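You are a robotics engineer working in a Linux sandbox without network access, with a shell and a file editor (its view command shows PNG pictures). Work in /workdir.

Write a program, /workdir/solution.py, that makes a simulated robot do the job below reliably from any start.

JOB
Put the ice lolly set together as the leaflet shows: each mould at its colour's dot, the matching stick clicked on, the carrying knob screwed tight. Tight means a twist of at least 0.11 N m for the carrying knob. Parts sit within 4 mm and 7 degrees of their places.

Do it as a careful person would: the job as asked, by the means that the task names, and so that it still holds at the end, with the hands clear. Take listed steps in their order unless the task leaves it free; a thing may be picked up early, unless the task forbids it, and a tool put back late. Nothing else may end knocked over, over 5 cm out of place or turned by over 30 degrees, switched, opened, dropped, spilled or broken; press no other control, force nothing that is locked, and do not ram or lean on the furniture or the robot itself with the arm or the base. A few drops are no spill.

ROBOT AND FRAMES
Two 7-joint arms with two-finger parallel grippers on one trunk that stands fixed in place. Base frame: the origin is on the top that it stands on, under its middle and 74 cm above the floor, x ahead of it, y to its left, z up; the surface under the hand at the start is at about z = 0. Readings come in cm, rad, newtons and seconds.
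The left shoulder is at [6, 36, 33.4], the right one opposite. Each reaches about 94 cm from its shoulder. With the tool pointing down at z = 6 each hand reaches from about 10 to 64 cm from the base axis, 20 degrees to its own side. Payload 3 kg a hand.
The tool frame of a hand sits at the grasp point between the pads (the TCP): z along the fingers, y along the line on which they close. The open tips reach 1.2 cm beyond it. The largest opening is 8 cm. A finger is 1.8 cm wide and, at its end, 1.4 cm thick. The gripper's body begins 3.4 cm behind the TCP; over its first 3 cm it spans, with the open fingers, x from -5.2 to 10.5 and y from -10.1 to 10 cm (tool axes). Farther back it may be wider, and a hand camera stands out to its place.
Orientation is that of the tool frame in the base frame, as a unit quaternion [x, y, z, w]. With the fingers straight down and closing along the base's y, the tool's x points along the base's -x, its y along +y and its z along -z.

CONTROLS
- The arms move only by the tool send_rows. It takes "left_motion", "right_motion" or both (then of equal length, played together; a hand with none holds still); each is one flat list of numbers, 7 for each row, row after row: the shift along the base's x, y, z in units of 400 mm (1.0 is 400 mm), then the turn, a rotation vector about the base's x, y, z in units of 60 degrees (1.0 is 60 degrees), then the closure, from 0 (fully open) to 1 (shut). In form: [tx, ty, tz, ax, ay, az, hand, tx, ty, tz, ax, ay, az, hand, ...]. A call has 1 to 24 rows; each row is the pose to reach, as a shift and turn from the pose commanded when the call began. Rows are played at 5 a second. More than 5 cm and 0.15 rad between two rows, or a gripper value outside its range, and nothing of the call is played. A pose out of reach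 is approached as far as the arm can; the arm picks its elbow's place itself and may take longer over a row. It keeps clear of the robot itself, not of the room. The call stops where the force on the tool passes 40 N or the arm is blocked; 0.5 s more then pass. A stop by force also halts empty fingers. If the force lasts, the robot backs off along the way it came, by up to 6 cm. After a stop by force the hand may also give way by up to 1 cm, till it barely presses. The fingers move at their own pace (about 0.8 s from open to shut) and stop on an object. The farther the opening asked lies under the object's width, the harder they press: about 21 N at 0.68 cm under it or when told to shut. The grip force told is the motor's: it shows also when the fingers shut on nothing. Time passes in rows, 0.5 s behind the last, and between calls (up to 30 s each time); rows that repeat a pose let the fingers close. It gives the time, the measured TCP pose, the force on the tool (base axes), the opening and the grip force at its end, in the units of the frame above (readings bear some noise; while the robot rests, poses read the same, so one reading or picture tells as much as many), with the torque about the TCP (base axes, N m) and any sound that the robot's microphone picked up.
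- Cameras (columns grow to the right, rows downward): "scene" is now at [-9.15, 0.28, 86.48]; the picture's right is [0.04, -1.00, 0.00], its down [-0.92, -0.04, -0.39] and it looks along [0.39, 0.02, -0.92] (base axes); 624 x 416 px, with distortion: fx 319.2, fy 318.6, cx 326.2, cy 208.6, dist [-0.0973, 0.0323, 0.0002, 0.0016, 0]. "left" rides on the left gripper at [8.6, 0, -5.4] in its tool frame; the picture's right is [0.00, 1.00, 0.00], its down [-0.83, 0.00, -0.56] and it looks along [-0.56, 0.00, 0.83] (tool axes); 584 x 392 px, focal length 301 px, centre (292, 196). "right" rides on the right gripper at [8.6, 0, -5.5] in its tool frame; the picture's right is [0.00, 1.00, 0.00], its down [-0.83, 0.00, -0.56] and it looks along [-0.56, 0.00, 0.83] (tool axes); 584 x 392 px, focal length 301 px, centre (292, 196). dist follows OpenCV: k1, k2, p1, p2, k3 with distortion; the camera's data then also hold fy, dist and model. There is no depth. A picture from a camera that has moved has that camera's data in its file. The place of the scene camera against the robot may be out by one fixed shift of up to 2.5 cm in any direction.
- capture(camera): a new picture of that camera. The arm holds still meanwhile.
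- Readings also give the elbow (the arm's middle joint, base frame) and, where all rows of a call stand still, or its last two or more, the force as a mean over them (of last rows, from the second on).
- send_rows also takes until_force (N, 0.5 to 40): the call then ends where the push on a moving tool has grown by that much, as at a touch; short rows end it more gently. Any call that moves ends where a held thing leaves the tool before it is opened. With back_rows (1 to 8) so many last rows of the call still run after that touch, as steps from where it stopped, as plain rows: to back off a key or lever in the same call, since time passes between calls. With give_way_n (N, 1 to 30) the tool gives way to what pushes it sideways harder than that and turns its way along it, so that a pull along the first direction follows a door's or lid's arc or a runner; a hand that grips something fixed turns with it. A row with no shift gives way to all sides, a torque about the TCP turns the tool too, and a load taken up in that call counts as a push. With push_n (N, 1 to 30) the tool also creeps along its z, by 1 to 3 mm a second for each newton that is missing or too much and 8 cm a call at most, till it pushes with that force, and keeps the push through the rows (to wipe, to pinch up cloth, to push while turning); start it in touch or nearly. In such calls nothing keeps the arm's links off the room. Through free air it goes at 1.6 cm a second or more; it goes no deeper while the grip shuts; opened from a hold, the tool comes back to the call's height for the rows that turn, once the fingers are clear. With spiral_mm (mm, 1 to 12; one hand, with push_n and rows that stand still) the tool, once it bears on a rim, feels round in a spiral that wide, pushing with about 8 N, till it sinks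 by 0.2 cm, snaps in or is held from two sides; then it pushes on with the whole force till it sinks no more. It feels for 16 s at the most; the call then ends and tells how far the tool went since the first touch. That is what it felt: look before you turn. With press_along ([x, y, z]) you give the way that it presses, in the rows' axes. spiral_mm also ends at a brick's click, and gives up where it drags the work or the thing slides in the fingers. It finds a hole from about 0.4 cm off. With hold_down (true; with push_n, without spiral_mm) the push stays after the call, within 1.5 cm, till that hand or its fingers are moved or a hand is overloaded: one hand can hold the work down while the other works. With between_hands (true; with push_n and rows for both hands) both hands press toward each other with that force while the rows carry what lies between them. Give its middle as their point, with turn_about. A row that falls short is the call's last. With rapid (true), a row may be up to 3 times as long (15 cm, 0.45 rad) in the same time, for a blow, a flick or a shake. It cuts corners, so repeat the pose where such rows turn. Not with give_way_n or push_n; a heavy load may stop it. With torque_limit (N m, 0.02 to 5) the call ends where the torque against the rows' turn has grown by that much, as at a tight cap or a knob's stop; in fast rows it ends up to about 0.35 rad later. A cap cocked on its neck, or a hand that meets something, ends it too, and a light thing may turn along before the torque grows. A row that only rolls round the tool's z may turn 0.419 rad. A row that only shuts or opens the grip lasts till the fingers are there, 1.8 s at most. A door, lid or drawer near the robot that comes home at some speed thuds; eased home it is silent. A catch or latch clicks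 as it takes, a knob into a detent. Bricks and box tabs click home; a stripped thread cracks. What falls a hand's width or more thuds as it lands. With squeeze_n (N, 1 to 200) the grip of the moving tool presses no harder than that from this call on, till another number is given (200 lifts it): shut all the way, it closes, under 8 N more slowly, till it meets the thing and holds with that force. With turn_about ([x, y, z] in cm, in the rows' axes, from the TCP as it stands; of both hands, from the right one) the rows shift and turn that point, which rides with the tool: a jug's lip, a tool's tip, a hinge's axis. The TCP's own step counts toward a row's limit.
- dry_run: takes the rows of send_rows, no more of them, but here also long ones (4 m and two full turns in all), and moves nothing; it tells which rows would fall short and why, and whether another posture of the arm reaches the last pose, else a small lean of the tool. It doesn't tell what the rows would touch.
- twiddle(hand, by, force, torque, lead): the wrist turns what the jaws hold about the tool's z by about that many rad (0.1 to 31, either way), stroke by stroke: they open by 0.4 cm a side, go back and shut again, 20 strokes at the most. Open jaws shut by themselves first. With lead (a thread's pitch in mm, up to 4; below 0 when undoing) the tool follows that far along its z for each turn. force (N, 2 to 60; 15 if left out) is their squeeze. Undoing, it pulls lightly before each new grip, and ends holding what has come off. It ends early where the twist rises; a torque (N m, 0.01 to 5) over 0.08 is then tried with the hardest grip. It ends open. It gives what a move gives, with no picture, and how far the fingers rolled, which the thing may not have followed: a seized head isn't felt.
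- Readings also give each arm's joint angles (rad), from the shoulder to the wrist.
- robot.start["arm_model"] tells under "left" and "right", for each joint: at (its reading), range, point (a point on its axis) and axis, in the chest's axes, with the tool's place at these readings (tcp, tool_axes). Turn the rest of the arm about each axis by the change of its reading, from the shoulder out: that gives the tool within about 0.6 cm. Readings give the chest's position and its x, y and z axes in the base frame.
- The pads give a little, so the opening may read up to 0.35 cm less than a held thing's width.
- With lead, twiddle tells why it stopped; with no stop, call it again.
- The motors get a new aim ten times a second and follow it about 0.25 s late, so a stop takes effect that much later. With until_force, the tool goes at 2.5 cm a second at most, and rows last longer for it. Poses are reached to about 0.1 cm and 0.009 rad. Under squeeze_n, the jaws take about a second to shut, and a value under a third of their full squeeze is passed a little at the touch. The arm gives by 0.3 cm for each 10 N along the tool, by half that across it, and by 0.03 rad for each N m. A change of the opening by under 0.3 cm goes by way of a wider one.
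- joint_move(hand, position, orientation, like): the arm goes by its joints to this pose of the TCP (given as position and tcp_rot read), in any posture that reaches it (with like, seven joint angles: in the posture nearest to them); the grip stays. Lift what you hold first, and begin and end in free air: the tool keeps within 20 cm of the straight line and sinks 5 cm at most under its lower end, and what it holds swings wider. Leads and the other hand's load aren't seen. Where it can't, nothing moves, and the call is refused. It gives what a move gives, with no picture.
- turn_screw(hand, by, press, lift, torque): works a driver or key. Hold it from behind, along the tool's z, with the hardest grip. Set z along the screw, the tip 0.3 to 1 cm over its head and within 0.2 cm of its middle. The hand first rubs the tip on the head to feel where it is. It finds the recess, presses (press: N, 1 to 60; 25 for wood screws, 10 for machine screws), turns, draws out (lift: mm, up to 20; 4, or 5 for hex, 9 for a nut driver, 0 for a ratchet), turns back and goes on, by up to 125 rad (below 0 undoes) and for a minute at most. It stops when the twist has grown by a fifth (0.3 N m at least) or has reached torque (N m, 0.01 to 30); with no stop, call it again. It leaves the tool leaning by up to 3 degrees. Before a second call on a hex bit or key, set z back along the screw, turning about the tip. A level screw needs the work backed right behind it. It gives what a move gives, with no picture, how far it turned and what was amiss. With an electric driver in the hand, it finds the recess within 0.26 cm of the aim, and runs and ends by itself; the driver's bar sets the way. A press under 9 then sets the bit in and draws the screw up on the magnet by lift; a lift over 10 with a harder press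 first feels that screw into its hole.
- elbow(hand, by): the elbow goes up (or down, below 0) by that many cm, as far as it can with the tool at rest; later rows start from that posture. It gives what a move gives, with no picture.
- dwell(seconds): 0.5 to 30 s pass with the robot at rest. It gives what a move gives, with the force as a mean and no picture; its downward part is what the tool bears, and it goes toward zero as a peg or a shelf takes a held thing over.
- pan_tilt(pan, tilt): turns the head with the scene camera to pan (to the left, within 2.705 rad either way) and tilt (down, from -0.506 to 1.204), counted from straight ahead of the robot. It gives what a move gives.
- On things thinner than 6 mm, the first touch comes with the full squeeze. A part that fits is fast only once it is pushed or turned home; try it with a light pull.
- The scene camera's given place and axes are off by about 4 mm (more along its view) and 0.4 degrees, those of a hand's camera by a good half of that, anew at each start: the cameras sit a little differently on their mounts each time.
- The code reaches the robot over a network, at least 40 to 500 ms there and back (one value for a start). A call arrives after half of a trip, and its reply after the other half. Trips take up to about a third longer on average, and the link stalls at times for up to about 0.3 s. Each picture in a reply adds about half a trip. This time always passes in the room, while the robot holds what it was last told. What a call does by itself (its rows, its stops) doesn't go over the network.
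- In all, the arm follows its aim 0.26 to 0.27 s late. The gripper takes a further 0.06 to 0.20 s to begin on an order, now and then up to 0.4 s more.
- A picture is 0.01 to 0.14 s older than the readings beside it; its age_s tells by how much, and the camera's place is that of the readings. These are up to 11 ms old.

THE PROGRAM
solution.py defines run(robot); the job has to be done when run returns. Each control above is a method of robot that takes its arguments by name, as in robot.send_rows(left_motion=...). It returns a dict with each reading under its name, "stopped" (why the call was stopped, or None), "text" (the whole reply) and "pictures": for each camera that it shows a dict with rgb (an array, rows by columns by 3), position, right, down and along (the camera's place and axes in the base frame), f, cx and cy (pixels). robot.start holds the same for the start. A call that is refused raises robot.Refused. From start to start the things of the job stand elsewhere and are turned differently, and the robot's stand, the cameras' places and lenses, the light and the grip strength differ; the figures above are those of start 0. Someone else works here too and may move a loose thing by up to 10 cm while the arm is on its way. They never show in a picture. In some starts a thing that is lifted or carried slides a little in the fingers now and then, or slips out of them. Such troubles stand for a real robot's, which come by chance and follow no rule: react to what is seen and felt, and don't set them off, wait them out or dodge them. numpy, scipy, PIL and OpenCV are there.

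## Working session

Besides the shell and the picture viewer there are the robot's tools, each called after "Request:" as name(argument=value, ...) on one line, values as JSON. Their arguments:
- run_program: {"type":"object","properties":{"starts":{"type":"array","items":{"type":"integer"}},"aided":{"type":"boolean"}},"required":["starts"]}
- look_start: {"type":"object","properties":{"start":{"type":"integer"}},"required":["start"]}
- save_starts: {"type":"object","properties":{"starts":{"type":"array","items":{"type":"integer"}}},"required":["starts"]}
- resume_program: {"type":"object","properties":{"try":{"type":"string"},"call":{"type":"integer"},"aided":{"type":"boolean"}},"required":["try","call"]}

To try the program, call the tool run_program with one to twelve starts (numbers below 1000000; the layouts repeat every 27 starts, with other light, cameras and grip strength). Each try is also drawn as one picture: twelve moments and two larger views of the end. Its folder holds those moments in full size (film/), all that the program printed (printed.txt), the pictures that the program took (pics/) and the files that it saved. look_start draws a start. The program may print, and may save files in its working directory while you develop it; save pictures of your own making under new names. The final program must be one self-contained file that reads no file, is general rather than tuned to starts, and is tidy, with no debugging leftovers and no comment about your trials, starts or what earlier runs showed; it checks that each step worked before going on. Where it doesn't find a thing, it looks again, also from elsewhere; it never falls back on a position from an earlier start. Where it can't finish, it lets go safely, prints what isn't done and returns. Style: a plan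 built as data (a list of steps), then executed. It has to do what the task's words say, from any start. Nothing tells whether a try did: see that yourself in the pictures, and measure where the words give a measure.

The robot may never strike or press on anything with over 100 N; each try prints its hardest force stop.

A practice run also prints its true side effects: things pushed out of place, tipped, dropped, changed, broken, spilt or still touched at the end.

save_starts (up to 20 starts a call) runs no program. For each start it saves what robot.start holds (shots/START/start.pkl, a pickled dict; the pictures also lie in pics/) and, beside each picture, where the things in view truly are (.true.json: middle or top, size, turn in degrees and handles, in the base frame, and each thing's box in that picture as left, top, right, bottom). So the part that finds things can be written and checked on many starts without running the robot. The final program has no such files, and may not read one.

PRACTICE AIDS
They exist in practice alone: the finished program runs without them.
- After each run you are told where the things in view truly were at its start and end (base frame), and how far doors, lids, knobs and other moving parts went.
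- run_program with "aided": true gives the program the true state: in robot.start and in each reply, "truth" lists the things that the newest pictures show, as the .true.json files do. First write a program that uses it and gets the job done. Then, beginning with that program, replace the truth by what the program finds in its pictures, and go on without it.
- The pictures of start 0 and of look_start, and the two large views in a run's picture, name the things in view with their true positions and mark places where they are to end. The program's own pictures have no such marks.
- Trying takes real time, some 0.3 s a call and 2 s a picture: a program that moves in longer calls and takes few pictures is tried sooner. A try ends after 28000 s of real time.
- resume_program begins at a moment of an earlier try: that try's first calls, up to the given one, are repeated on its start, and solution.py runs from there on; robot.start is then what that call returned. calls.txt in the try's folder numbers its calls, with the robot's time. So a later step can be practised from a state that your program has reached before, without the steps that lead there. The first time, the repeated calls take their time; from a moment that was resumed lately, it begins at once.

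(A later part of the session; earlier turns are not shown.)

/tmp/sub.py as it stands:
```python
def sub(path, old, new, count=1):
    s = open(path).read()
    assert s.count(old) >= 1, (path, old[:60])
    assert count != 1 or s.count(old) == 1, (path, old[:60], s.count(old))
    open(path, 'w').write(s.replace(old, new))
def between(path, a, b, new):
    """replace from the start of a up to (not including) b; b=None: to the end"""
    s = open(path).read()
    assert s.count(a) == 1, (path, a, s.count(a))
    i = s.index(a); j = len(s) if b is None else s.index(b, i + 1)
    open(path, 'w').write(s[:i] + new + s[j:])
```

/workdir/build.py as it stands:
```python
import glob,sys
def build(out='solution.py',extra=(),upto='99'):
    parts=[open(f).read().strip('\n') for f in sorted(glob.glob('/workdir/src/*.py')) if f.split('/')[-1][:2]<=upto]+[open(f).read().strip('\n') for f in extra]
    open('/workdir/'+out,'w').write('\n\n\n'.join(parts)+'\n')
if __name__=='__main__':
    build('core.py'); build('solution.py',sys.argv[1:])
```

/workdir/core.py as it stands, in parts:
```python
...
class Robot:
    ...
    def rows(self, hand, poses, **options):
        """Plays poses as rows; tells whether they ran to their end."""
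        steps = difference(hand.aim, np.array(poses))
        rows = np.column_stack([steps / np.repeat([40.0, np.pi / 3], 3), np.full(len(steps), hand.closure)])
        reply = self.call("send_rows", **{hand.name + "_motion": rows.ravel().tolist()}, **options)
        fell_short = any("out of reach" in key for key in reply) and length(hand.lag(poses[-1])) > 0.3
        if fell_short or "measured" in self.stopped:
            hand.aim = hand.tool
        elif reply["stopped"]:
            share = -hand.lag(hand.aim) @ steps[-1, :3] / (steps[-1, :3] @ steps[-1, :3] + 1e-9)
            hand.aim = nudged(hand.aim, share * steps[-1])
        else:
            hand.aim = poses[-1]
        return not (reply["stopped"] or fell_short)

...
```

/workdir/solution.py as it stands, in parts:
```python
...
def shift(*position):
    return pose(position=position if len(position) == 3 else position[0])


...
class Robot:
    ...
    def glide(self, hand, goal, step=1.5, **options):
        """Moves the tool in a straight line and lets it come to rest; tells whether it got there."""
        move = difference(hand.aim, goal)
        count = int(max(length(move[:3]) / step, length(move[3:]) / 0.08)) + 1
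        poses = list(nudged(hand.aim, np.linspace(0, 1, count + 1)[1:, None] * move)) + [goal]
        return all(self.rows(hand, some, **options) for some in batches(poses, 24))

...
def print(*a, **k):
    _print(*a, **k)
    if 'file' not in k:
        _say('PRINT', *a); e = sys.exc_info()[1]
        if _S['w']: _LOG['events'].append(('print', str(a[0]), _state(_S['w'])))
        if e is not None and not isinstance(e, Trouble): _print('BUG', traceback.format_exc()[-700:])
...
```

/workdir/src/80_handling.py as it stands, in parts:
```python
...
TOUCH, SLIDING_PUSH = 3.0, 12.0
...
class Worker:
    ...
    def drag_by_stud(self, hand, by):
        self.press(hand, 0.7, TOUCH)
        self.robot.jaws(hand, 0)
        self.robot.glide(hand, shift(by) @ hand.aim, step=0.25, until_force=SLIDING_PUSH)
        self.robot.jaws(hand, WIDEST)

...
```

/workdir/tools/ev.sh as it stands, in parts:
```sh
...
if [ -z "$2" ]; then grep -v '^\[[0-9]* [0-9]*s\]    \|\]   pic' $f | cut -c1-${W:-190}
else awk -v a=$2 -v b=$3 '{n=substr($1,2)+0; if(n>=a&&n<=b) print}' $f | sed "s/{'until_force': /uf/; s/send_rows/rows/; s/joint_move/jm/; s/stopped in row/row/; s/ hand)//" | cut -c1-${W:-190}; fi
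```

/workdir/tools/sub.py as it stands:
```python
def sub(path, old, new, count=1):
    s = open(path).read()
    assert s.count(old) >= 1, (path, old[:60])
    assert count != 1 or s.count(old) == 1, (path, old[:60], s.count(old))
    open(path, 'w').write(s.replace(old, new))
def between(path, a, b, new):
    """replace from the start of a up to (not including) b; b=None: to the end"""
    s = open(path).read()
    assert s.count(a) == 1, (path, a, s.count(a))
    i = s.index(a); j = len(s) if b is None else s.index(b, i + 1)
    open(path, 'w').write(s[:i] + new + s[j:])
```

```bash
cd /workdir; f() { cut -c1-165 | sed 's/send_rows //; s/{.until_force.: \([0-9.]*\)}/u\1/; s/stopped in row//; s/(.* hand): //'; }; for s in 11 0; do echo == $s; grep "drawing_out\|\] slide" runs/036_start$s/dev.txt | f; grep -B3 -A1 "until_force': 12.0" runs/036_start$s/dev.txt | head -17 | f; done; for s in 1 0; do grep "inspect orange stick" runs/036_start$s/dev.txt | f; done
```

```text
== 11
[59 129s] drawing_out red mould [2.5 0.  0. ] (2.0s)
[97 212s] slide [2.5 0.  0. ] rack [17.56  0.47 -0.  ] yaw -99 home [17.11  0.5  -0.  ] (13.8s)
[97 212s] drawing_out red mould [0.  2.5 0. ] (1.9s)
[138 304s] slide [0.  2.5 0. ] rack [17.57  0.52  0.  ] yaw -99 home [17.11  0.5  -0.  ] (14.7s)
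[138 304s] drawing_out red mould [0.  2.5 0. ] (2.2s)
[179 396s] slide [0.  2.5 0. ] rack [17.56  0.51 -0.  ] yaw -99 home [17.11  0.5  -0.  ] (15.7s)
[179 396s] drawing_out red mould [0.  2.5 0. ] (2.2s)
[62 139s]    right [17.11  0.4   7.32] o 7.97 F [0.5, -0.3, -0.5] Tz -0.01 u3.0    
[63 140s]    right [17.07  0.45  6.62] o 7.97 F [0.1, 1.0, 0.8] Tz 0.0 u3.0    
[64 142s]    right [17.08  0.44  6.62] o 0.75 F [0.5, 0.8, 0.0] Tz -0.06     
[65 144s]    right [17.51  0.45  6.63] o 0.75 F [-0.4, -0.6, 1.1] Tz 0.0 u12.0  4 FORCE   
[66 146s]    right [17.51  0.46  6.63] o 8.01 F [0.5, 0.4, 0.3] Tz -0.01     
--
[103 228s]    right [17.54  0.46  7.35] o 8.01 F [0.5, 0.1, -0.1] Tz 0.01 u3.0    
[104 230s]    right [17.52  0.47  6.64] o 8.01 F [-0.2, 0.0, 0.5] Tz 0.01 u3.0    
[105 232s]    right [17.53  0.46  6.64] o 0.74 F [-0.5, 0.5, 0.2] Tz 0.03     
[106 233s]    right [17.53  0.52  6.62] o 0.74 F [-1.0, 0.8, 0.3] Tz 0.01 u12.0  3 FORCE   
[107 235s]    right [17.54  0.51  6.61] o 7.99 F [-1.1, -0.3, 0.0] Tz 0.02     
--
[144 321s]    right [17.59  0.47  7.36] o 7.99 F [0.2, -0.8, -0.7] Tz -0.02 u3.0    
[145 322s]    right [17.6   0.45  6.61] o 7.99 F [-0.1, -0.2, 0.4] Tz 0.03 u3.0    
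[146 324s]    right [17.59  0.45  6.61] o 0.74 F [-0.3, -0.1, 0.6] Tz 0.0     
[147 325s]    right [17.6   0.47  6.59] o 0.74 F [-0.2, 0.4, -1.0] Tz 0.03 u12.0  2 FORCE   
[148 327s]    right [17.57  0.48  6.6 ] o 7.98 F [-0.4, -0.9, -0.8] Tz 0.01     
== 0
[57 102s] drawing_out red mould [1.77 1.77 0.  ] (2.2s)
[95 178s] slide [1.77 1.77 0.  ] rack [32.51  6.39 -0.  ] yaw 73 home [32.49  6.26 -0.  ] (16.1s)
[95 178s] drawing_out red mould [1.77 1.77 0.  ] (1.3s)
[132 254s] slide [1.77 1.77 0.  ] rack [32.58  6.53 -0.  ] yaw 73 home [32.49  6.26 -0.  ] (16.3s)
[132 254s] drawing_out red mould [1.77 1.77 0.  ] (1.5s)
[168 329s] slide [1.77 1.77 0.  ] rack [34.43  8.3   0.  ] yaw 73 home [32.49  6.26 -0.  ] (16.5s)
[61 114s]    right [32.61  6.14  7.35] o 8.01 F [0.3, -0.3, 0.3] Tz 0.0 u3.0    
[62 116s]    right [32.61  6.25  6.69] o 8.01 F [-0.2, -0.1, -1.2] Tz 0.01 u3.0    
[63 117s]    right [32.61  6.23  6.69] o 0.73 F [-0.9, -1.3, 0.6] Tz 0.04     
[64 118s]    right [32.61  6.33  6.69] o 0.73 F [0.7, 2.2, -0.5] Tz -0.03 u12.0  2 FORCE   
[65 120s]    right [32.6   6.31  6.65] o 7.97 F [0.2, 0.4, 0.2] Tz -0.01     
--
[98 187s]    right [32.49  6.33  7.25] o 7.97 F [-0.2, 0.4, -0.2] Tz 0.02 u3.0    
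[99 189s]    right [32.56  6.35  6.57] o 7.97 F [-0.4, 0.4, 0.6] Tz 0.0 u3.0    
[100 190s]    right [32.55  6.34  6.57] o 0.73 F [0.2, -1.2, 1.2] Tz 0.0     
[101 192s]    right [32.63  6.45  6.55] o 0.73 F [-0.1, 0.4, -0.1] Tz 0.03 u12.0  2 FORCE   
[102 193s]    right [32.53  6.47  6.56] o 7.97 F [-0.8, -0.5, 0.5] Tz -0.01     
--
[135 264s]    right [32.48  6.66  7.31] o 7.97 F [0.4, -0.2, -0.2] Tz -0.01 u3.0    
[136 265s]    right [32.46  6.52  6.6 ] o 7.97 F [-0.1, -0.1, 0.2] Tz 0.0 u3.0    
[137 266s]    right [32.48  6.56  6.58] o 0.74 F [0.3, -0.1, 0.5] Tz -0.06     
[138 269s]    right [34.37  8.29  6.6 ] o 0.74 F [-1.2, -0.3, -0.5] Tz 0.04 u12.0    
[139 271s]    right [34.38  8.28  6.6 ] o 8.0 F [-0.6, 0.5, -0.8] Tz -0.02     
[137 261s] inspect orange stick None held [-1.7  -0.   -0.12] z[-0.87 -0.   -0.5 ] ERR [ 0.01 -0.02 -0.14] tilt 119/117 yaw 1 (0.0s)
[145 278s] inspect orange stick 0.92 held [-1.52 -0.05 -0.03] z[-0.87 -0.01 -0.5 ] ERR [-0.03  0.13 -0.11] tilt 18/17 yaw -1 (0.1s)
[151 286s] inspect orange stick 0.88 held [-0.88 -0.03  3.16] z[ 0.26  0.   -0.96] ERR [-0.01  0.11 -0.05] tilt 18/17 yaw -0 (0.1s)
[156 299s] inspect orange stick 0.92 held [-0.99 -0.04  3.29] z[ 0.27  0.   -0.96] ERR [ 0.21 -0.04 -0.24] tilt 15/17 yaw 0 (0.1s)
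[159 307s] inspect orange stick 0.74 held [-0.8  -0.04  3.05] z[ 0.26  0.   -0.96] ERR [-0.04 -0.01 -0.  ] tilt 1/1 yaw 0 (0.0s)
[210 410s] inspect orange stick 0.92 held [-1.36 -0.03  1.48] z[-0.71 -0.    0.71] ERR [-0.07  0.04 -0.09] tilt 118/119 yaw -0 (0.1s)
[216 419s] inspect orange stick 0.82 held [-1.3  -0.02  1.48] z[-0.71 -0.01  0.7 ] ERR [-0.01 -0.1   0.03] tilt 32/33 yaw -1 (0.1s)
[222 428s] inspect orange stick 0.71 held [-0.14  0.03  3.56] z[ 0.  0. -1.] ERR [ 0.02  0.24 -0.11] tilt 32/33 yaw 0 (0.7s)
```

```bash
cd /workdir; cat > /tmp/e4.py <<'EOF'
from sub import *
H='src/80_handling.py'
sub(H,'''        self.robot.glide(hand, shift(by) @ hand.aim, step=0.25, until_force=SLIDING_PUSH)
''','''        goal = shift(by) @ hand.aim
        for _ in range(8):
            if self.robot.glide(hand, goal, step=0.25, until_force=2 * SLIDING_PUSH):
                break
''')
EOF
./py /tmp/e4.py; ./py build.py; ./py tools/unused.py; python3 -m pyflakes solution.py 2>&1 | head; python3 -c "
import solution; print(len(solution.PLAN))"; awk 'length>125' solution.py | wc -l; head -14 solution.py; grep -n "open(\|truth\|pickle\|_say" solution.py; sed -n '/^def carry_out/,$p' solution.py; rm -rf src_037; cp -r src src_037; cp solution.py solution_037.py
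```

```text
def run 2543
longest 125 9
python3.13: No module named pyflakes
21
0
"""Puts the ice lolly set together: six moulds, six sticks and the carrying knob."""

import contextlib
import functools
import itertools
from collections import Counter, namedtuple

import cv2
import numpy as np
from scipy import ndimage
from scipy.sparse.csgraph import dijkstra
from scipy.spatial.transform import Rotation


def carry_out(step, worker, tries):
    """Tries a step until it has been seen to work."""
    things, allowed = worker.scene.things, TRIES_IN_ALL if worker.robot.time < PATIENCE else TRIES_AT_A_TIME
    for _ in range(min(TRIES_AT_A_TIME, allowed - tries[step])):
        if not is_done(step, things) and all(things[name].is_set for name in step.needs):
            tries[step] += 1
            attempt(step.text, worker, step.action, worker, things[step.thing])


def run(robot):
    worker, tries = Worker(robot), Counter()
    attempt("get ready", worker, worker.get_ready)
    for _ in range(ROUNDS):
        for step in in_turn(PLAN):
            carry_out(step, worker, tries)
        attempt("free the hands", worker, worker.withdraw)
        checked = any(attempt("look the set over", worker, worker.eyes.review) for _ in range(TRIES_AT_A_TIME))
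        undone = [step.text for step in PLAN if not is_done(step, worker.scene.things)]
        undone += [] if checked else ["look the set over"]
        if not undone:
            break
    attempt("take the hands away", worker, worker.withdraw)
    print("Not done: " + "; ".join(undone) + "." if undone else "The lolly set is put together.")
```

Request:
run_program(starts=[1013,1014,1015,1016,1017,1018,1019,1020,1021,1022])

```text
start 1013: the program ran to its end; ended at 1001 s after 550 calls; force stops 0; side effects: none; picture: runs/037_start1013/film.png
truly, at the start (base frame, cm): lolly rack middle [29.1, -6.6, 3.2], turned -155.0 degrees; red lolly mould middle [34.5, 18.5, 4.5], turned -90.0 degrees; orange lolly mould middle [39.4, 35.8, 4.0], turned -36.0 degrees; yellow lolly mould middle [34.5, 10.7, 4.5], turned -90.0 degrees; green lolly mould middle [42.0, 10.7, 4.5], turned -90.0 degrees; blue lolly mould middle [30.9, 33.0, 4.0], turned 8.0 degrees; purple lolly mould middle [42.0, 18.5, 4.5], turned -90.0 degrees; red lolly stick middle [40.4, -41.4, 5.9], turned -86.0 degrees; orange lolly stick middle [41.2, -53.8, 3.0], turned -9.0 degrees; yellow lolly stick middle [39.9, -33.6, 5.9], turned -86.0 degrees; green lolly stick middle [24.0, -23.5, 4.7], turned -161.0 degrees; blue lolly stick middle [39.3, -25.8, 5.9], turned -86.0 degrees; purple lolly stick middle [19.5, -33.4, 1.9], turned 137.0 degrees; carrying knob middle [19.1, 26.3, 5.2], turned 123.0 degrees; lolly leaflet middle [60.6, -11.8, 13.3], turned -90.0 degrees; drying stand middle [35.9, -33.8, 3.4], turned -86.0 degrees
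truly, at the end (base frame, cm): lolly rack middle [29.3, -6.5, 3.2], turned -154.0 degrees; red lolly mould middle [37.2, -6.3, 4.5], turned -154.0 degrees; orange lolly mould middle [30.8, -9.6, 4.5], turned 26.0 degrees; yellow lolly mould middle [24.4, -12.8, 4.5], turned -154.0 degrees; green lolly mould middle [34.3, -0.2, 4.5], turned -154.0 degrees; blue lolly mould middle [27.7, -3.5, 4.5], turned -154.0 degrees; purple lolly mould middle [21.3, -6.7, 4.5], turned 26.0 degrees; red lolly stick middle [37.2, -6.4, 7.6], turned -154.0 degrees; orange lolly stick middle [30.7, -9.6, 7.6], turned 26.0 degrees; yellow lolly stick middle [24.3, -12.8, 7.6], turned 27.0 degrees; green lolly stick middle [34.3, -0.2, 7.6], turned -154.0 degrees; blue lolly stick middle [27.8, -3.5, 7.7], turned -154.0 degrees; purple lolly stick middle [21.3, -6.7, 7.6], turned 27.0 degrees; carrying knob middle [29.3, -6.5, 10.3], turned 172.0 degrees
truly, parts that move: second window sash turns from 0 (shut) to 80 (open) degrees: 0 at the start, 0 to 0 on the way, 0 at the end
Trying to click the purple stick on: no way for the left arm.
The lolly set is put together.

start 1014: the program ran to its end; ended at 814 s after 405 calls; force stops 0; side effects: none; picture: runs/037_start1014/film.png
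truly, at the start (base frame, cm): lolly rack middle [24.6, 0.4, 3.2], turned -47.0 degrees; red lolly mould middle [32.8, 30.0, 4.5], turned -100.0 degrees; orange lolly mould middle [41.6, 36.4, 4.5], turned -100.0 degrees; yellow lolly mould middle [31.4, 22.4, 4.5], turned -100.0 degrees; green lolly mould middle [43.0, 7.1, 4.0], turned 26.0 degrees; blue lolly mould middle [34.2, 37.7, 4.5], turned -100.0 degrees; purple lolly mould middle [40.2, 28.7, 4.5], turned -100.0 degrees; red lolly stick middle [41.9, -38.2, 5.9], turned -94.0 degrees; orange lolly stick middle [33.9, -37.7, 5.9], turned -94.0 degrees; yellow lolly stick middle [42.3, -30.4, 5.9], turned -94.0 degrees; green lolly stick middle [34.8, -22.1, 5.9], turned -94.0 degrees; blue lolly stick middle [48.2, -7.9, 2.9], turned 5.0 degrees; purple lolly stick middle [34.4, -29.9, 5.9], turned -94.0 degrees; carrying knob middle [25.5, 31.4, 5.7], turned 80.0 degrees; orange t-shirt middle [61.8, -40.3, 3.6]; lolly leaflet middle [61.5, 6.9, 13.3], turned -89.0 degrees
truly, at the end (base frame, cm): lolly rack middle [24.9, 0.4, 3.2], turned -46.0 degrees; red lolly mould middle [22.4, 7.9, 4.5], turned 134.0 degrees; orange lolly mould middle [27.4, 2.7, 4.5], turned -46.0 degrees; yellow lolly mould middle [32.3, -2.5, 4.5], turned -46.0 degrees; green lolly mould middle [17.5, 3.2, 4.5], turned -46.0 degrees; blue lolly mould middle [22.4, -2.0, 4.5], turned 134.0 degrees; purple lolly mould middle [27.4, -7.2, 4.5], turned -46.0 degrees; red lolly stick middle [22.4, 7.9, 7.6], turned -47.0 degrees; orange lolly stick middle [27.4, 2.6, 7.7], turned -46.0 degrees; yellow lolly stick middle [32.4, -2.5, 7.6], turned 135.0 degrees; green lolly stick middle [17.6, 3.1, 7.6], turned -46.0 degrees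; blue lolly stick middle [22.5, -2.1, 7.7], turned 134.0 degrees; purple lolly stick middle [27.5, -7.3, 7.7], turned -46.0 degrees; carrying knob middle [24.9, 0.4, 10.3], turned 122.0 degrees
truly, parts that move: second window sash turns from 0 (shut) to 80 (open) degrees: 0 at the start, 0 to 0 on the way, 0 at the end
The lolly set is put together.

start 1015: the program ran to its end; ended at 958 s after 490 calls; force stops 0; side effects: none; picture: runs/037_start1015/film.png
truly, at the start (base frame, cm): lolly rack middle [25.5, -4.0, 3.2], turned -90.0 degrees; red lolly mould middle [29.5, 23.5, 4.5], turned -90.0 degrees; orange lolly mould middle [37.0, 31.3, 4.5], turned -90.0 degrees; yellow lolly mould middle [29.5, 15.7, 4.5], turned -90.0 degrees; green lolly mould middle [37.8, -3.5, 4.0], turned -80.0 degrees; blue lolly mould middle [29.5, 31.3, 4.5], turned -90.0 degrees; purple lolly mould middle [37.0, 23.5, 4.5], turned -90.0 degrees; red lolly stick middle [34.8, -38.7, 5.9], turned -93.0 degrees; yellow lolly stick middle [35.2, -30.9, 5.9], turned -93.0 degrees; green lolly stick middle [16.8, -22.8, 1.9], turned -167.0 degrees; blue lolly stick middle [35.5, -23.1, 5.9], turned -93.0 degrees; purple lolly stick middle [27.2, -30.5, 5.9], turned -93.0 degrees; carrying knob middle [12.0, 18.6, 5.2], turned 25.0 degrees; orange t-shirt middle [56.8, -45.3, 3.6]; lolly leaflet middle [55.5, -0.5, 13.3], turned -91.0 degrees; drying stand middle [31.2, -30.7, 3.4], turned -93.0 degrees
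truly, at the end (base frame, cm): lolly rack middle [25.5, -4.0, 3.2], turned -90.0 degrees; red lolly mould middle [28.9, 3.2, 4.5], turned -90.0 degrees; orange lolly mould middle [28.9, -4.0, 4.5], turned -90.0 degrees; yellow lolly mould middle [29.0, -11.2, 4.5], turned 90.0 degrees; green lolly mould middle [22.0, 3.3, 4.5], turned -90.0 degrees; blue lolly mould middle [22.1, -4.0, 4.5], turned 90.0 degrees; purple lolly mould middle [22.1, -11.2, 4.5], turned -90.0 degrees; red lolly stick middle [28.9, 3.3, 7.6], turned -90.0 degrees; orange lolly stick middle [28.9, -4.1, 7.6], turned -90.0 degrees; yellow lolly stick middle [29.0, -11.3, 7.7], turned -90.0 degrees; green lolly stick middle [22.0, 3.4, 7.7], turned 89.0 degrees; blue lolly stick middle [22.1, -3.9, 7.6], turned -90.0 degrees; purple lolly stick middle [22.1, -11.3, 7.7], turned 90.0 degrees; carrying knob middle [25.5, -4.0, 10.3], turned 80.0 degrees
truly, parts that move: second window sash turns from 0 (shut) to 80 (open) degrees: 0 at the start, 0 to 0 on the way, 0 at the end
Trying to set the yellow mould at its dot: it slipped out of the fingers.
The lolly set is put together.

start 1016: the program ran to its end; ended at 991 s after 541 calls; force stops 0; side effects: none; picture: runs/037_start1016/film.png
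truly, at the start (base frame, cm): lolly rack middle [26.9, -6.4, 3.2], turned -5.0 degrees; red lolly mould middle [29.5, 23.5, 4.5], turned -90.0 degrees; orange lolly mould middle [40.4, 38.0, 4.0], turned -1.0 degrees; yellow lolly mould middle [29.5, 15.7, 4.5], turned -90.0 degrees; green lolly mould middle [37.0, 15.7, 4.5], turned -90.0 degrees; blue lolly mould middle [29.5, 31.3, 4.5], turned -90.0 degrees; purple lolly mould middle [37.0, 23.5, 4.5], turned -90.0 degrees; red lolly stick middle [37.9, -63.5, 3.8], turned 100.0 degrees; orange lolly stick middle [25.5, -61.4, 3.0], turned -81.0 degrees; yellow lolly stick middle [33.7, -33.9, 5.9], turned -91.0 degrees; green lolly stick middle [25.8, -26.0, 5.9], turned -91.0 degrees; blue lolly stick middle [39.4, -36.8, 1.9], turned 81.0 degrees; purple lolly stick middle [25.7, -33.8, 5.9], turned -91.0 degrees; carrying knob middle [15.0, 18.9, 5.2], turned 142.0 degrees; lolly leaflet middle [53.6, 4.6, 13.3], turned -87.0 degrees; drying stand middle [29.7, -33.9, 3.4], turned -91.0 degrees
truly, at the end (base frame, cm): lolly rack middle [27.5, -6.3, 3.2], turned -5.0 degrees; red lolly mould middle [20.7, -2.4, 4.5], turned -5.0 degrees; orange lolly mould middle [27.9, -3.0, 4.5], turned -5.0 degrees; yellow lolly mould middle [34.9, -3.6, 4.5], turned 175.0 degrees; green lolly mould middle [20.1, -9.1, 4.5], turned -5.0 degrees; blue lolly mould middle [27.3, -9.7, 4.5], turned -5.0 degrees; purple lolly mould middle [34.3, -10.3, 4.5], turned 175.0 degrees; red lolly stick middle [20.7, -2.4, 7.6], turned 175.0 degrees; orange lolly stick middle [27.8, -3.0, 7.6], turned 176.0 degrees; yellow lolly stick middle [34.9, -3.6, 7.6], turned -5.0 degrees; green lolly stick middle [20.1, -9.1, 7.6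], turned 175.0 degrees; blue lolly stick middle [27.3, -9.7, 7.6], turned 175.0 degrees; purple lolly stick middle [34.4, -10.3, 7.6], turned -5.0 degrees; carrying knob middle [27.5, -6.3, 10.3], turned -139.0 degrees; second window handle middle [72.9, 35.6, 63.7], turned to 0.0 degrees (shut 0.0, open 90.0)
truly, parts that move: second window handle turns from 0 (shut) to 90 (open) degrees: 0 at the start, 0 to 0 on the way, 0 at the end; second window sash turns from 0 (shut) to 80 (open) degrees: 0 at the start, 0 to 0 on the way, 0 at the end
The lolly set is put together.

start 1017: the program ran to its end; ended at 936 s after 463 calls; force stops 0; side effects: none; picture: runs/037_start1017/film.png
truly, at the start (base frame, cm): lolly rack middle [32.9, 2.3, 3.2], turned -31.0 degrees; red lolly mould middle [34.5, 28.5, 4.5], turned -90.0 degrees; orange lolly mould middle [28.6, 46.9, 4.0], turned -156.0 degrees; yellow lolly mould middle [34.5, 20.7, 4.5], turned -90.0 degrees; green lolly mould middle [42.0, 20.7, 4.5], turned -90.0 degrees; blue lolly mould middle [34.5, 36.3, 4.5], turned -90.0 degrees; purple lolly mould middle [42.0, 28.5, 4.5], turned -90.0 degrees; red lolly stick middle [45.6, -44.5, 1.9], turned -20.0 degrees; orange lolly stick middle [24.6, -41.2, 3.0], turned -119.0 degrees; yellow lolly stick middle [41.7, -24.7, 5.9], turned -95.0 degrees; green lolly stick middle [16.0, -20.9, 1.9], turned -106.0 degrees; blue lolly stick middle [42.5, -16.9, 5.9], turned -95.0 degrees; purple lolly stick middle [23.7, -25.9, 3.0], turned -44.0 degrees; carrying knob middle [21.8, 33.5, 5.2], turned 107.0 degrees; orange t-shirt middle [61.8, -40.3, 3.6]; lolly leaflet middle [60.5, -1.5, 13.3], turned -92.0 degrees
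truly, at the end (base frame, cm): lolly rack middle [33.2, 2.6, 3.2], turned -30.0 degrees; red lolly mould middle [28.7, 9.2, 4.5], turned 149.0 degrees; orange lolly mould middle [34.9, 5.6, 4.5], turned -30.0 degrees; yellow lolly mould middle [41.1, 1.9, 4.5], turned -30.0 degrees; green lolly mould middle [25.3, 3.4, 4.5], turned 149.0 degrees; blue lolly mould middle [31.5, -0.3, 4.5], turned -30.0 degrees; purple lolly mould middle [37.7, -4.0, 4.5], turned -30.0 degrees; red lolly stick middle [28.7, 9.1, 7.7], turned 150.0 degrees; orange lolly stick middle [34.8, 5.6, 7.6], turned 149.0 degrees; yellow lolly stick middle [41.1, 1.9, 7.7], turned 149.0 degrees; green lolly stick middle [25.2, 3.4, 7.6], turned -30.0 degrees; blue lolly stick middle [31.5, -0.3, 7.6], turned 150.0 degrees; purple lolly stick middle [37.7, -3.9, 7.6], turned 149.0 degrees; carrying knob middle [33.2, 2.6, 10.3], turned -164.0 degrees
The lolly set is put together.

start 1018: the program ran to its end; ended at 1714 s after 787 calls; force stops 0; side effects: none; picture: runs/037_start1018/film.png
truly, at the start (base frame, cm): lolly rack middle [24.6, -0.7, 3.2], turned -167.0 degrees; red lolly mould middle [23.9, 28.9, 4.5], turned -92.0 degrees; orange lolly mould middle [31.7, 36.4, 4.5], turned -92.0 degrees; yellow lolly mould middle [23.6, 21.1, 4.5], turned -92.0 degrees; green lolly mould middle [38.4, 12.5, 4.0], turned -168.0 degrees; blue lolly mould middle [24.2, 36.7, 4.5], turned -92.0 degrees; purple lolly mould middle [31.4, 28.6, 4.5], turned -92.0 degrees; red lolly stick middle [35.2, -34.9, 5.9], turned -92.0 degrees; orange lolly stick middle [19.2, -34.1, 1.9], turned 150.0 degrees; yellow lolly stick middle [35.4, -27.1, 5.9], turned -92.0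 degrees; green lolly stick middle [18.5, -22.2, 3.0], turned -72.0 degrees; blue lolly stick middle [35.7, -19.3, 5.9], turned -92.0 degrees; purple lolly stick middle [18.9, -27.9, 1.8], turned -169.0 degrees; carrying knob middle [16.4, 29.2, 5.7], turned 88.0 degrees; lolly leaflet middle [54.3, 9.8, 13.3], turned -89.0 degrees; orange t-shirt middle [56.8, -40.3, 3.6]
truly, at the end (base frame, cm): lolly rack middle [24.8, -0.7, 3.2], turned -166.0 degrees; red lolly mould middle [32.6, -2.2, 4.5], turned 14.0 degrees; orange lolly mould middle [25.6, -3.9, 4.5], turned -166.0 degrees; yellow lolly mould middle [18.7, -5.7, 4.5], turned 14.0 degrees; green lolly mould middle [31.0, 4.5, 4.5], turned 14.0 degrees; blue lolly mould middle [24.0, 2.7, 4.5], turned -166.0 degrees; purple lolly mould middle [17.0, 1.0, 4.5], turned 14.0 degrees; red lolly stick middle [32.5, -2.2, 7.6], turned 14.0 degrees; orange lolly stick middle [18.7, -35.5, 1.9], turned -177.0 degrees; yellow lolly stick middle [18.7, -5.7, 7.6], turned 14.0 degrees; green lolly stick middle [31.0, 4.5, 7.6], turned 14.0 degrees; blue lolly stick middle [24.0, 2.7, 7.6], turned -166.0 degrees; purple lolly stick middle [17.0, 1.0, 7.6], turned -166.0 degrees; carrying knob middle [24.8, -0.7, 10.3], turned 124.0 degrees; second window sash middle [80.4, 13.3, 75.0], turned to 0.0 degrees (shut 0.0, open 80.0)
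truly, parts that move: second window sash turns from 0 (shut) to 80 (open) degrees: 0 at the start, 0 to 0 on the way, 0 at the end; second window handle turns from 0 (shut) to 90 (open) degrees: 0 at the start, 0 to 0 on the way, 0 at the end
Trying to click the orange stick on: there is no grip that an arm can reach.
Trying to click the orange stick on: there is no grip that an arm can reach.
Trying to click the orange stick on: there is no grip that an arm can reach.
Trying to click the orange stick on: there is no grip that an arm can reach.
Trying to click the orange stick on: there is no grip that an arm can reach.
Trying to click the orange stick on: there is no grip that an arm can reach.
Trying to click the orange stick on: there is no grip that an arm can reach.
Trying to click the orange stick on: there is no grip that an arm can reach.
Trying to click the orange stick on: there is no grip that an arm can reach.
Trying to click the orange stick on: there is no grip that an arm can reach.
Trying to click the orange stick on: there is no grip that an arm can reach.
Trying to click the orange stick on: there is no grip that an arm can reach.
Trying to click the orange stick on: there is no grip that an arm can reach.
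Trying to click the orange stick on: there is no grip that an arm can reach.
Trying to click the orange stick on: there is no grip that an arm can reach.
Trying to click the orange stick on: there is no grip that an arm can reach.
Trying to click the orange stick on: there is no grip that an arm can reach.
Trying to click the orange stick on: there is no grip that an arm can reach.
Trying to click the orange stick on: there is no grip that an arm can reach.
Trying to click the orange stick on: there is no grip that an arm can reach.
Trying to click the orange stick on: there is no grip that an arm can reach.
Trying to click the orange stick on: there is no grip that an arm can reach.
Trying to click the orange stick on: there is no grip that an arm can reach.
Trying to click the orange stick on: there is no grip that an arm can reach.
Not done: click the orange stick on.

start 1019: the program ran to its end; ended at 1123 s after 604 calls; force stops 0; side effects: none; picture: runs/037_start1019/film.png
truly, at the start (base frame, cm): lolly rack middle [24.8, 5.0, 3.2], turned 14.0 degrees; red lolly mould middle [29.5, 28.5, 4.5], turned -90.0 degrees; orange lolly mould middle [36.6, 42.9, 4.0], turned -102.0 degrees; yellow lolly mould middle [29.5, 20.7, 4.5], turned -90.0 degrees; green lolly mould middle [37.0, 20.7, 4.5], turned -90.0 degrees; blue lolly mould middle [29.5, 36.3, 4.5], turned -90.0 degrees; purple lolly mould middle [37.0, 28.5, 4.5], turned -90.0 degrees; red lolly stick middle [46.1, -39.0, 2.2], turned -84.0 degrees; orange lolly stick middle [27.9, -33.5, 5.9], turned -92.0 degrees; yellow lolly stick middle [42.1, -20.9, 1.9], turned 129.0 degrees; green lolly stick middle [28.3, -17.9, 5.9], turned -92.0 degrees; blue lolly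 stick middle [42.4, 11.0, 1.9], turned 171.0 degrees; purple lolly stick middle [28.1, -25.7, 5.9], turned -92.0 degrees; carrying knob middle [14.2, 24.9, 5.2], turned 107.0 degrees; lolly leaflet middle [54.8, 3.4, 13.3], turned -90.0 degrees; green t-shirt middle [56.2, 41.7, 3.2]
truly, at the end (base frame, cm): lolly rack middle [24.7, 5.1, 3.2], turned 14.0 degrees; red lolly mould middle [16.9, 6.6, 4.5], turned 14.0 degrees; orange lolly mould middle [23.9, 8.3, 4.5], turned 14.0 degrees; yellow lolly mould middle [30.9, 10.1, 4.5], turned -166.0 degrees; green lolly mould middle [18.6, -0.1, 4.5], turned 14.0 degrees; blue lolly mould middle [25.5, 1.7, 4.5], turned -166.0 degrees; purple lolly mould middle [32.5, 3.5, 4.5], turned -166.0 degrees; red lolly stick middle [17.0, 6.6, 7.6], turned -166.0 degrees; orange lolly stick middle [24.0, 8.3, 7.6], turned -165.0 degrees; yellow lolly stick middle [30.8, 10.1, 7.6], turned -166.0 degrees; green lolly stick middle [18.6, -0.1, 7.6], turned -165.0 degrees; blue lolly stick middle [25.4, 1.7, 7.6], turned -166.0 degrees; purple lolly stick middle [32.5, 3.5, 7.7], turned 15.0 degrees; carrying knob middle [24.7, 5.1, 10.3], turned -145.0 degrees; second window sash middle [80.4, 13.3, 75.0], turned to 0.0 degrees (shut 0.0, open 80.0)
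truly, parts that move: second window sash turns from 0 (shut) to 80 (open) degrees: 0 at the start, 0 to 0 on the way, 0 at the end
Trying to set the red mould at its dot: it slipped out of the fingers.
Trying to click the blue stick on: there is no grip that an arm can reach.
Trying to start the carrying knob on its stud: the knob is not where it was.
The lolly set is put together.

start 1020: the program ran to its end; ended at 887 s after 471 calls; force stops 0; side effects: none; picture: runs/037_start1020/film.png
truly, at the start (base frame, cm): lolly rack middle [23.4, 0.0, 3.2], turned -31.0 degrees; red lolly mould middle [31.3, 29.2, 4.5], turned -88.0 degrees; orange lolly mould middle [38.6, 37.2, 4.5], turned -88.0 degrees; yellow lolly mould middle [31.5, 21.4, 4.5], turned -88.0 degrees; green lolly mould middle [42.5, 9.4, 4.0], turned -178.0 degrees; blue lolly mould middle [31.1, 37.0, 4.5], turned -88.0 degrees; purple lolly mould middle [38.8, 29.4, 4.5], turned -88.0 degrees; red lolly stick middle [43.6, -40.6, 1.9], turned 165.0 degrees; orange lolly stick middle [28.2, -47.5, 1.9], turned -93.0 degrees; yellow lolly stick middle [50.6, -22.8, 3.0], turned -120.0 degrees; green lolly stick middle [30.5, -18.7, 5.9], turned -90.0 degrees; blue lolly stick middle [50.2, -3.6, 3.0], turned -93.0 degrees; purple lolly stick middle [30.5, -26.5, 5.9], turned -90.0 degrees; carrying knob middle [19.1, 22.6, 5.2], turned -166.0 degrees; lolly leaflet middle [61.0, 4.3, 13.3], turned -87.0 degrees; orange t-shirt middle [61.8, -40.3, 3.6]
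truly, at the end (base frame, cm): lolly rack middle [22.9, -0.1, 3.2], turned -32.0 degrees; red lolly mould middle [18.5, 6.6, 4.5], turned -32.0 degrees; orange lolly mould middle [24.6, 2.8, 4.5], turned -32.0 degrees; yellow lolly mould middle [30.7, -1.0, 4.5], turned 148.0 degrees; green lolly mould middle [15.0, 0.8, 4.5], turned -32.0 degrees; blue lolly mould middle [21.1, -3.0, 4.5], turned 148.0 degrees; purple lolly mould middle [27.1, -6.8, 4.5], turned 148.0 degrees; red lolly stick middle [18.5, 6.6, 7.6], turned 149.0 degrees; orange lolly stick middle [24.7, 2.7, 7.6], turned -32.0 degrees; yellow lolly stick middle [30.8, -1.1, 7.6], turned 148.0 degrees; green lolly stick middle [15.0, 0.8, 7.6], turned -31.0 degrees; blue lolly stick middle [21.2, -3.0, 7.6], turned 148.0 degrees; purple lolly stick middle [27.1, -6.8, 7.6], turned 148.0 degrees; carrying knob middle [22.9, -0.1, 10.3], turned -76.0 degrees
truly, parts that move: second window sash turns from 0 (shut) to 80 (open) degrees: 0 at the start, 0 to 0 on the way, 0 at the end
The lolly set is put together.

start 1021: the program ran to its end; ended at 871 s after 472 calls; force stops 0; side effects: none; picture: runs/037_start1021/film.png
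truly, at the start (base frame, cm): lolly rack middle [21.4, -1.1, 3.2], turned 18.0 degrees; red lolly mould middle [25.9, 27.0, 4.5], turned -95.0 degrees; orange lolly mould middle [41.9, 41.5, 4.0], turned -170.0 degrees; yellow lolly mould middle [25.3, 19.2, 4.5], turned -95.0 degrees; green lolly mould middle [32.7, 18.6, 4.5], turned -95.0 degrees; blue lolly mould middle [25.8, 48.0, 4.0], turned -9.0 degrees; purple lolly mould middle [33.4, 26.4, 4.5], turned -95.0 degrees; red lolly stick middle [41.9, -53.7, 3.0], turned -86.0 degrees; orange lolly stick middle [23.7, -55.9, 3.0], turned 85.0 degrees; yellow lolly stick middle [46.7, -30.6, 3.0], turned 132.0 degrees; green lolly stick middle [24.7, -18.7, 5.9], turned -93.0 degrees; blue lolly stick middle [32.7, -19.1, 5.9], turned -93.0 degrees; purple lolly stick middle [24.4, -26.5, 5.9], turned -93.0 degrees; carrying knob middle [18.4, 27.6, 5.7], turned 85.0 degrees; lolly leaflet middle [56.2, 4.3, 13.3], turned -89.0 degrees; green t-shirt middle [56.2, 41.7, 3.2]
truly, at the end (base frame, cm): lolly rack middle [21.4, -1.1, 3.2], turned 18.0 degrees; red lolly mould middle [13.6, -0.2, 4.5], turned -162.0 degrees; orange lolly mould middle [20.3, 2.0, 4.5], turned -162.0 degrees; yellow lolly mould middle [27.1, 4.3, 4.5], turned -161.0 degrees; green lolly mould middle [15.6, -6.7, 4.5], turned -161.0 degrees; blue lolly mould middle [22.5, -4.4, 4.5], turned 19.0 degrees; purple lolly mould middle [29.3, -2.2, 4.5], turned -162.0 degrees; red lolly stick middle [13.6, -0.2, 7.6], turned 19.0 degrees; orange lolly stick middle [20.4, 2.0, 7.6], turned -162.0 degrees; yellow lolly stick middle [27.2, 4.3, 7.6], turned 18.0 degrees; green lolly stick middle [15.7, -6.7, 7.6], turned 19.0 degrees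; blue lolly stick middle [22.5, -4.4, 7.6], turned -161.0 degrees; purple lolly stick middle [29.2, -2.2, 7.7], turned -161.0 degrees; carrying knob middle [21.4, -1.1, 10.3], turned 130.0 degrees; second window sash middle [80.4, 13.3, 75.0], turned to 0.0 degrees (shut 0.0, open 80.0)
truly, parts that move: second window sash turns from 0 (shut) to 80 (open) degrees: 0 at the start, 0 to 0 on the way, 0 at the end
The lolly set is put together.

start 1022: the program ran to its end; ended at 1122 s after 619 calls; force stops 0; side effects: none; picture: runs/037_start1022/film.png
truly, at the start (base frame, cm): lolly rack middle [24.1, -3.5, 3.2], turned -2.0 degrees; red lolly mould middle [34.5, 23.5, 4.5], turned -90.0 degrees; orange lolly mould middle [32.3, 41.2, 4.0], turned 69.0 degrees; yellow lolly mould middle [34.5, 15.7, 4.5], turned -90.0 degrees; green lolly mould middle [42.0, 15.7, 4.5], turned -90.0 degrees; blue lolly mould middle [34.5, 31.3, 4.5], turned -90.0 degrees; purple lolly mould middle [42.0, 23.5, 4.5], turned -90.0 degrees; red lolly stick middle [38.5, -39.3, 5.9], turned -90.0 degrees; yellow lolly stick middle [38.5, -31.5, 5.9], turned -90.0 degrees; green lolly stick middle [24.7, -21.4, 3.0], turned -25.0 degrees; blue lolly stick middle [37.9, -16.1, 4.7], turned -114.0 degrees; purple lolly stick middle [21.6, -34.1, 3.0], turned -88.0 degrees; carrying knob middle [20.0, 19.6, 5.2], turned 175.0 degrees; lolly leaflet middle [60.0, -8.8, 13.3], turned -92.0 degrees; orange t-shirt middle [61.8, -45.3, 3.6]; drying stand middle [34.5, -31.5, 3.4], turned -90.0 degrees
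truly, at the end (base frame, cm): lolly rack middle [24.1, -3.7, 3.2], turned 1.0 degrees; red lolly mould middle [16.9, -0.4, 4.5], turned -179.0 degrees; orange lolly mould middle [24.1, -0.3, 4.5], turned -179.0 degrees; yellow lolly mould middle [31.3, -0.3, 4.5], turned -179.0 degrees; green lolly mould middle [16.9, -7.2, 4.5], turned -179.0 degrees; blue lolly mould middle [24.2, -7.1, 4.5], turned -179.0 degrees; purple lolly mould middle [31.4, -7.0, 4.5], turned 1.0 degrees; red lolly stick middle [17.0, -0.4, 7.6], turned -180.0 degrees; orange lolly stick middle [24.0, -0.3, 7.6], turned -180.0 degrees; yellow lolly stick middle [31.4, -0.3, 7.6], turned -179.0 degrees; green lolly stick middle [16.8, -7.2, 7.6], turned -179.0 degrees; blue lolly stick middle [24.1, -7.1, 7.6], turned 1.0 degrees; purple lolly stick middle [31.5, -7.0, 7.6], turned -179.0 degrees; carrying knob middle [24.1, -3.7, 10.3], turned 15.0 degrees
truly, parts that move: second window sash turns from 0 (shut) to 80 (open) degrees: 0 at the start, 0 to 0 on the way, 0 at the end
Trying to click the orange stick on: it slipped out of the fingers.
The lolly set is put together.
```

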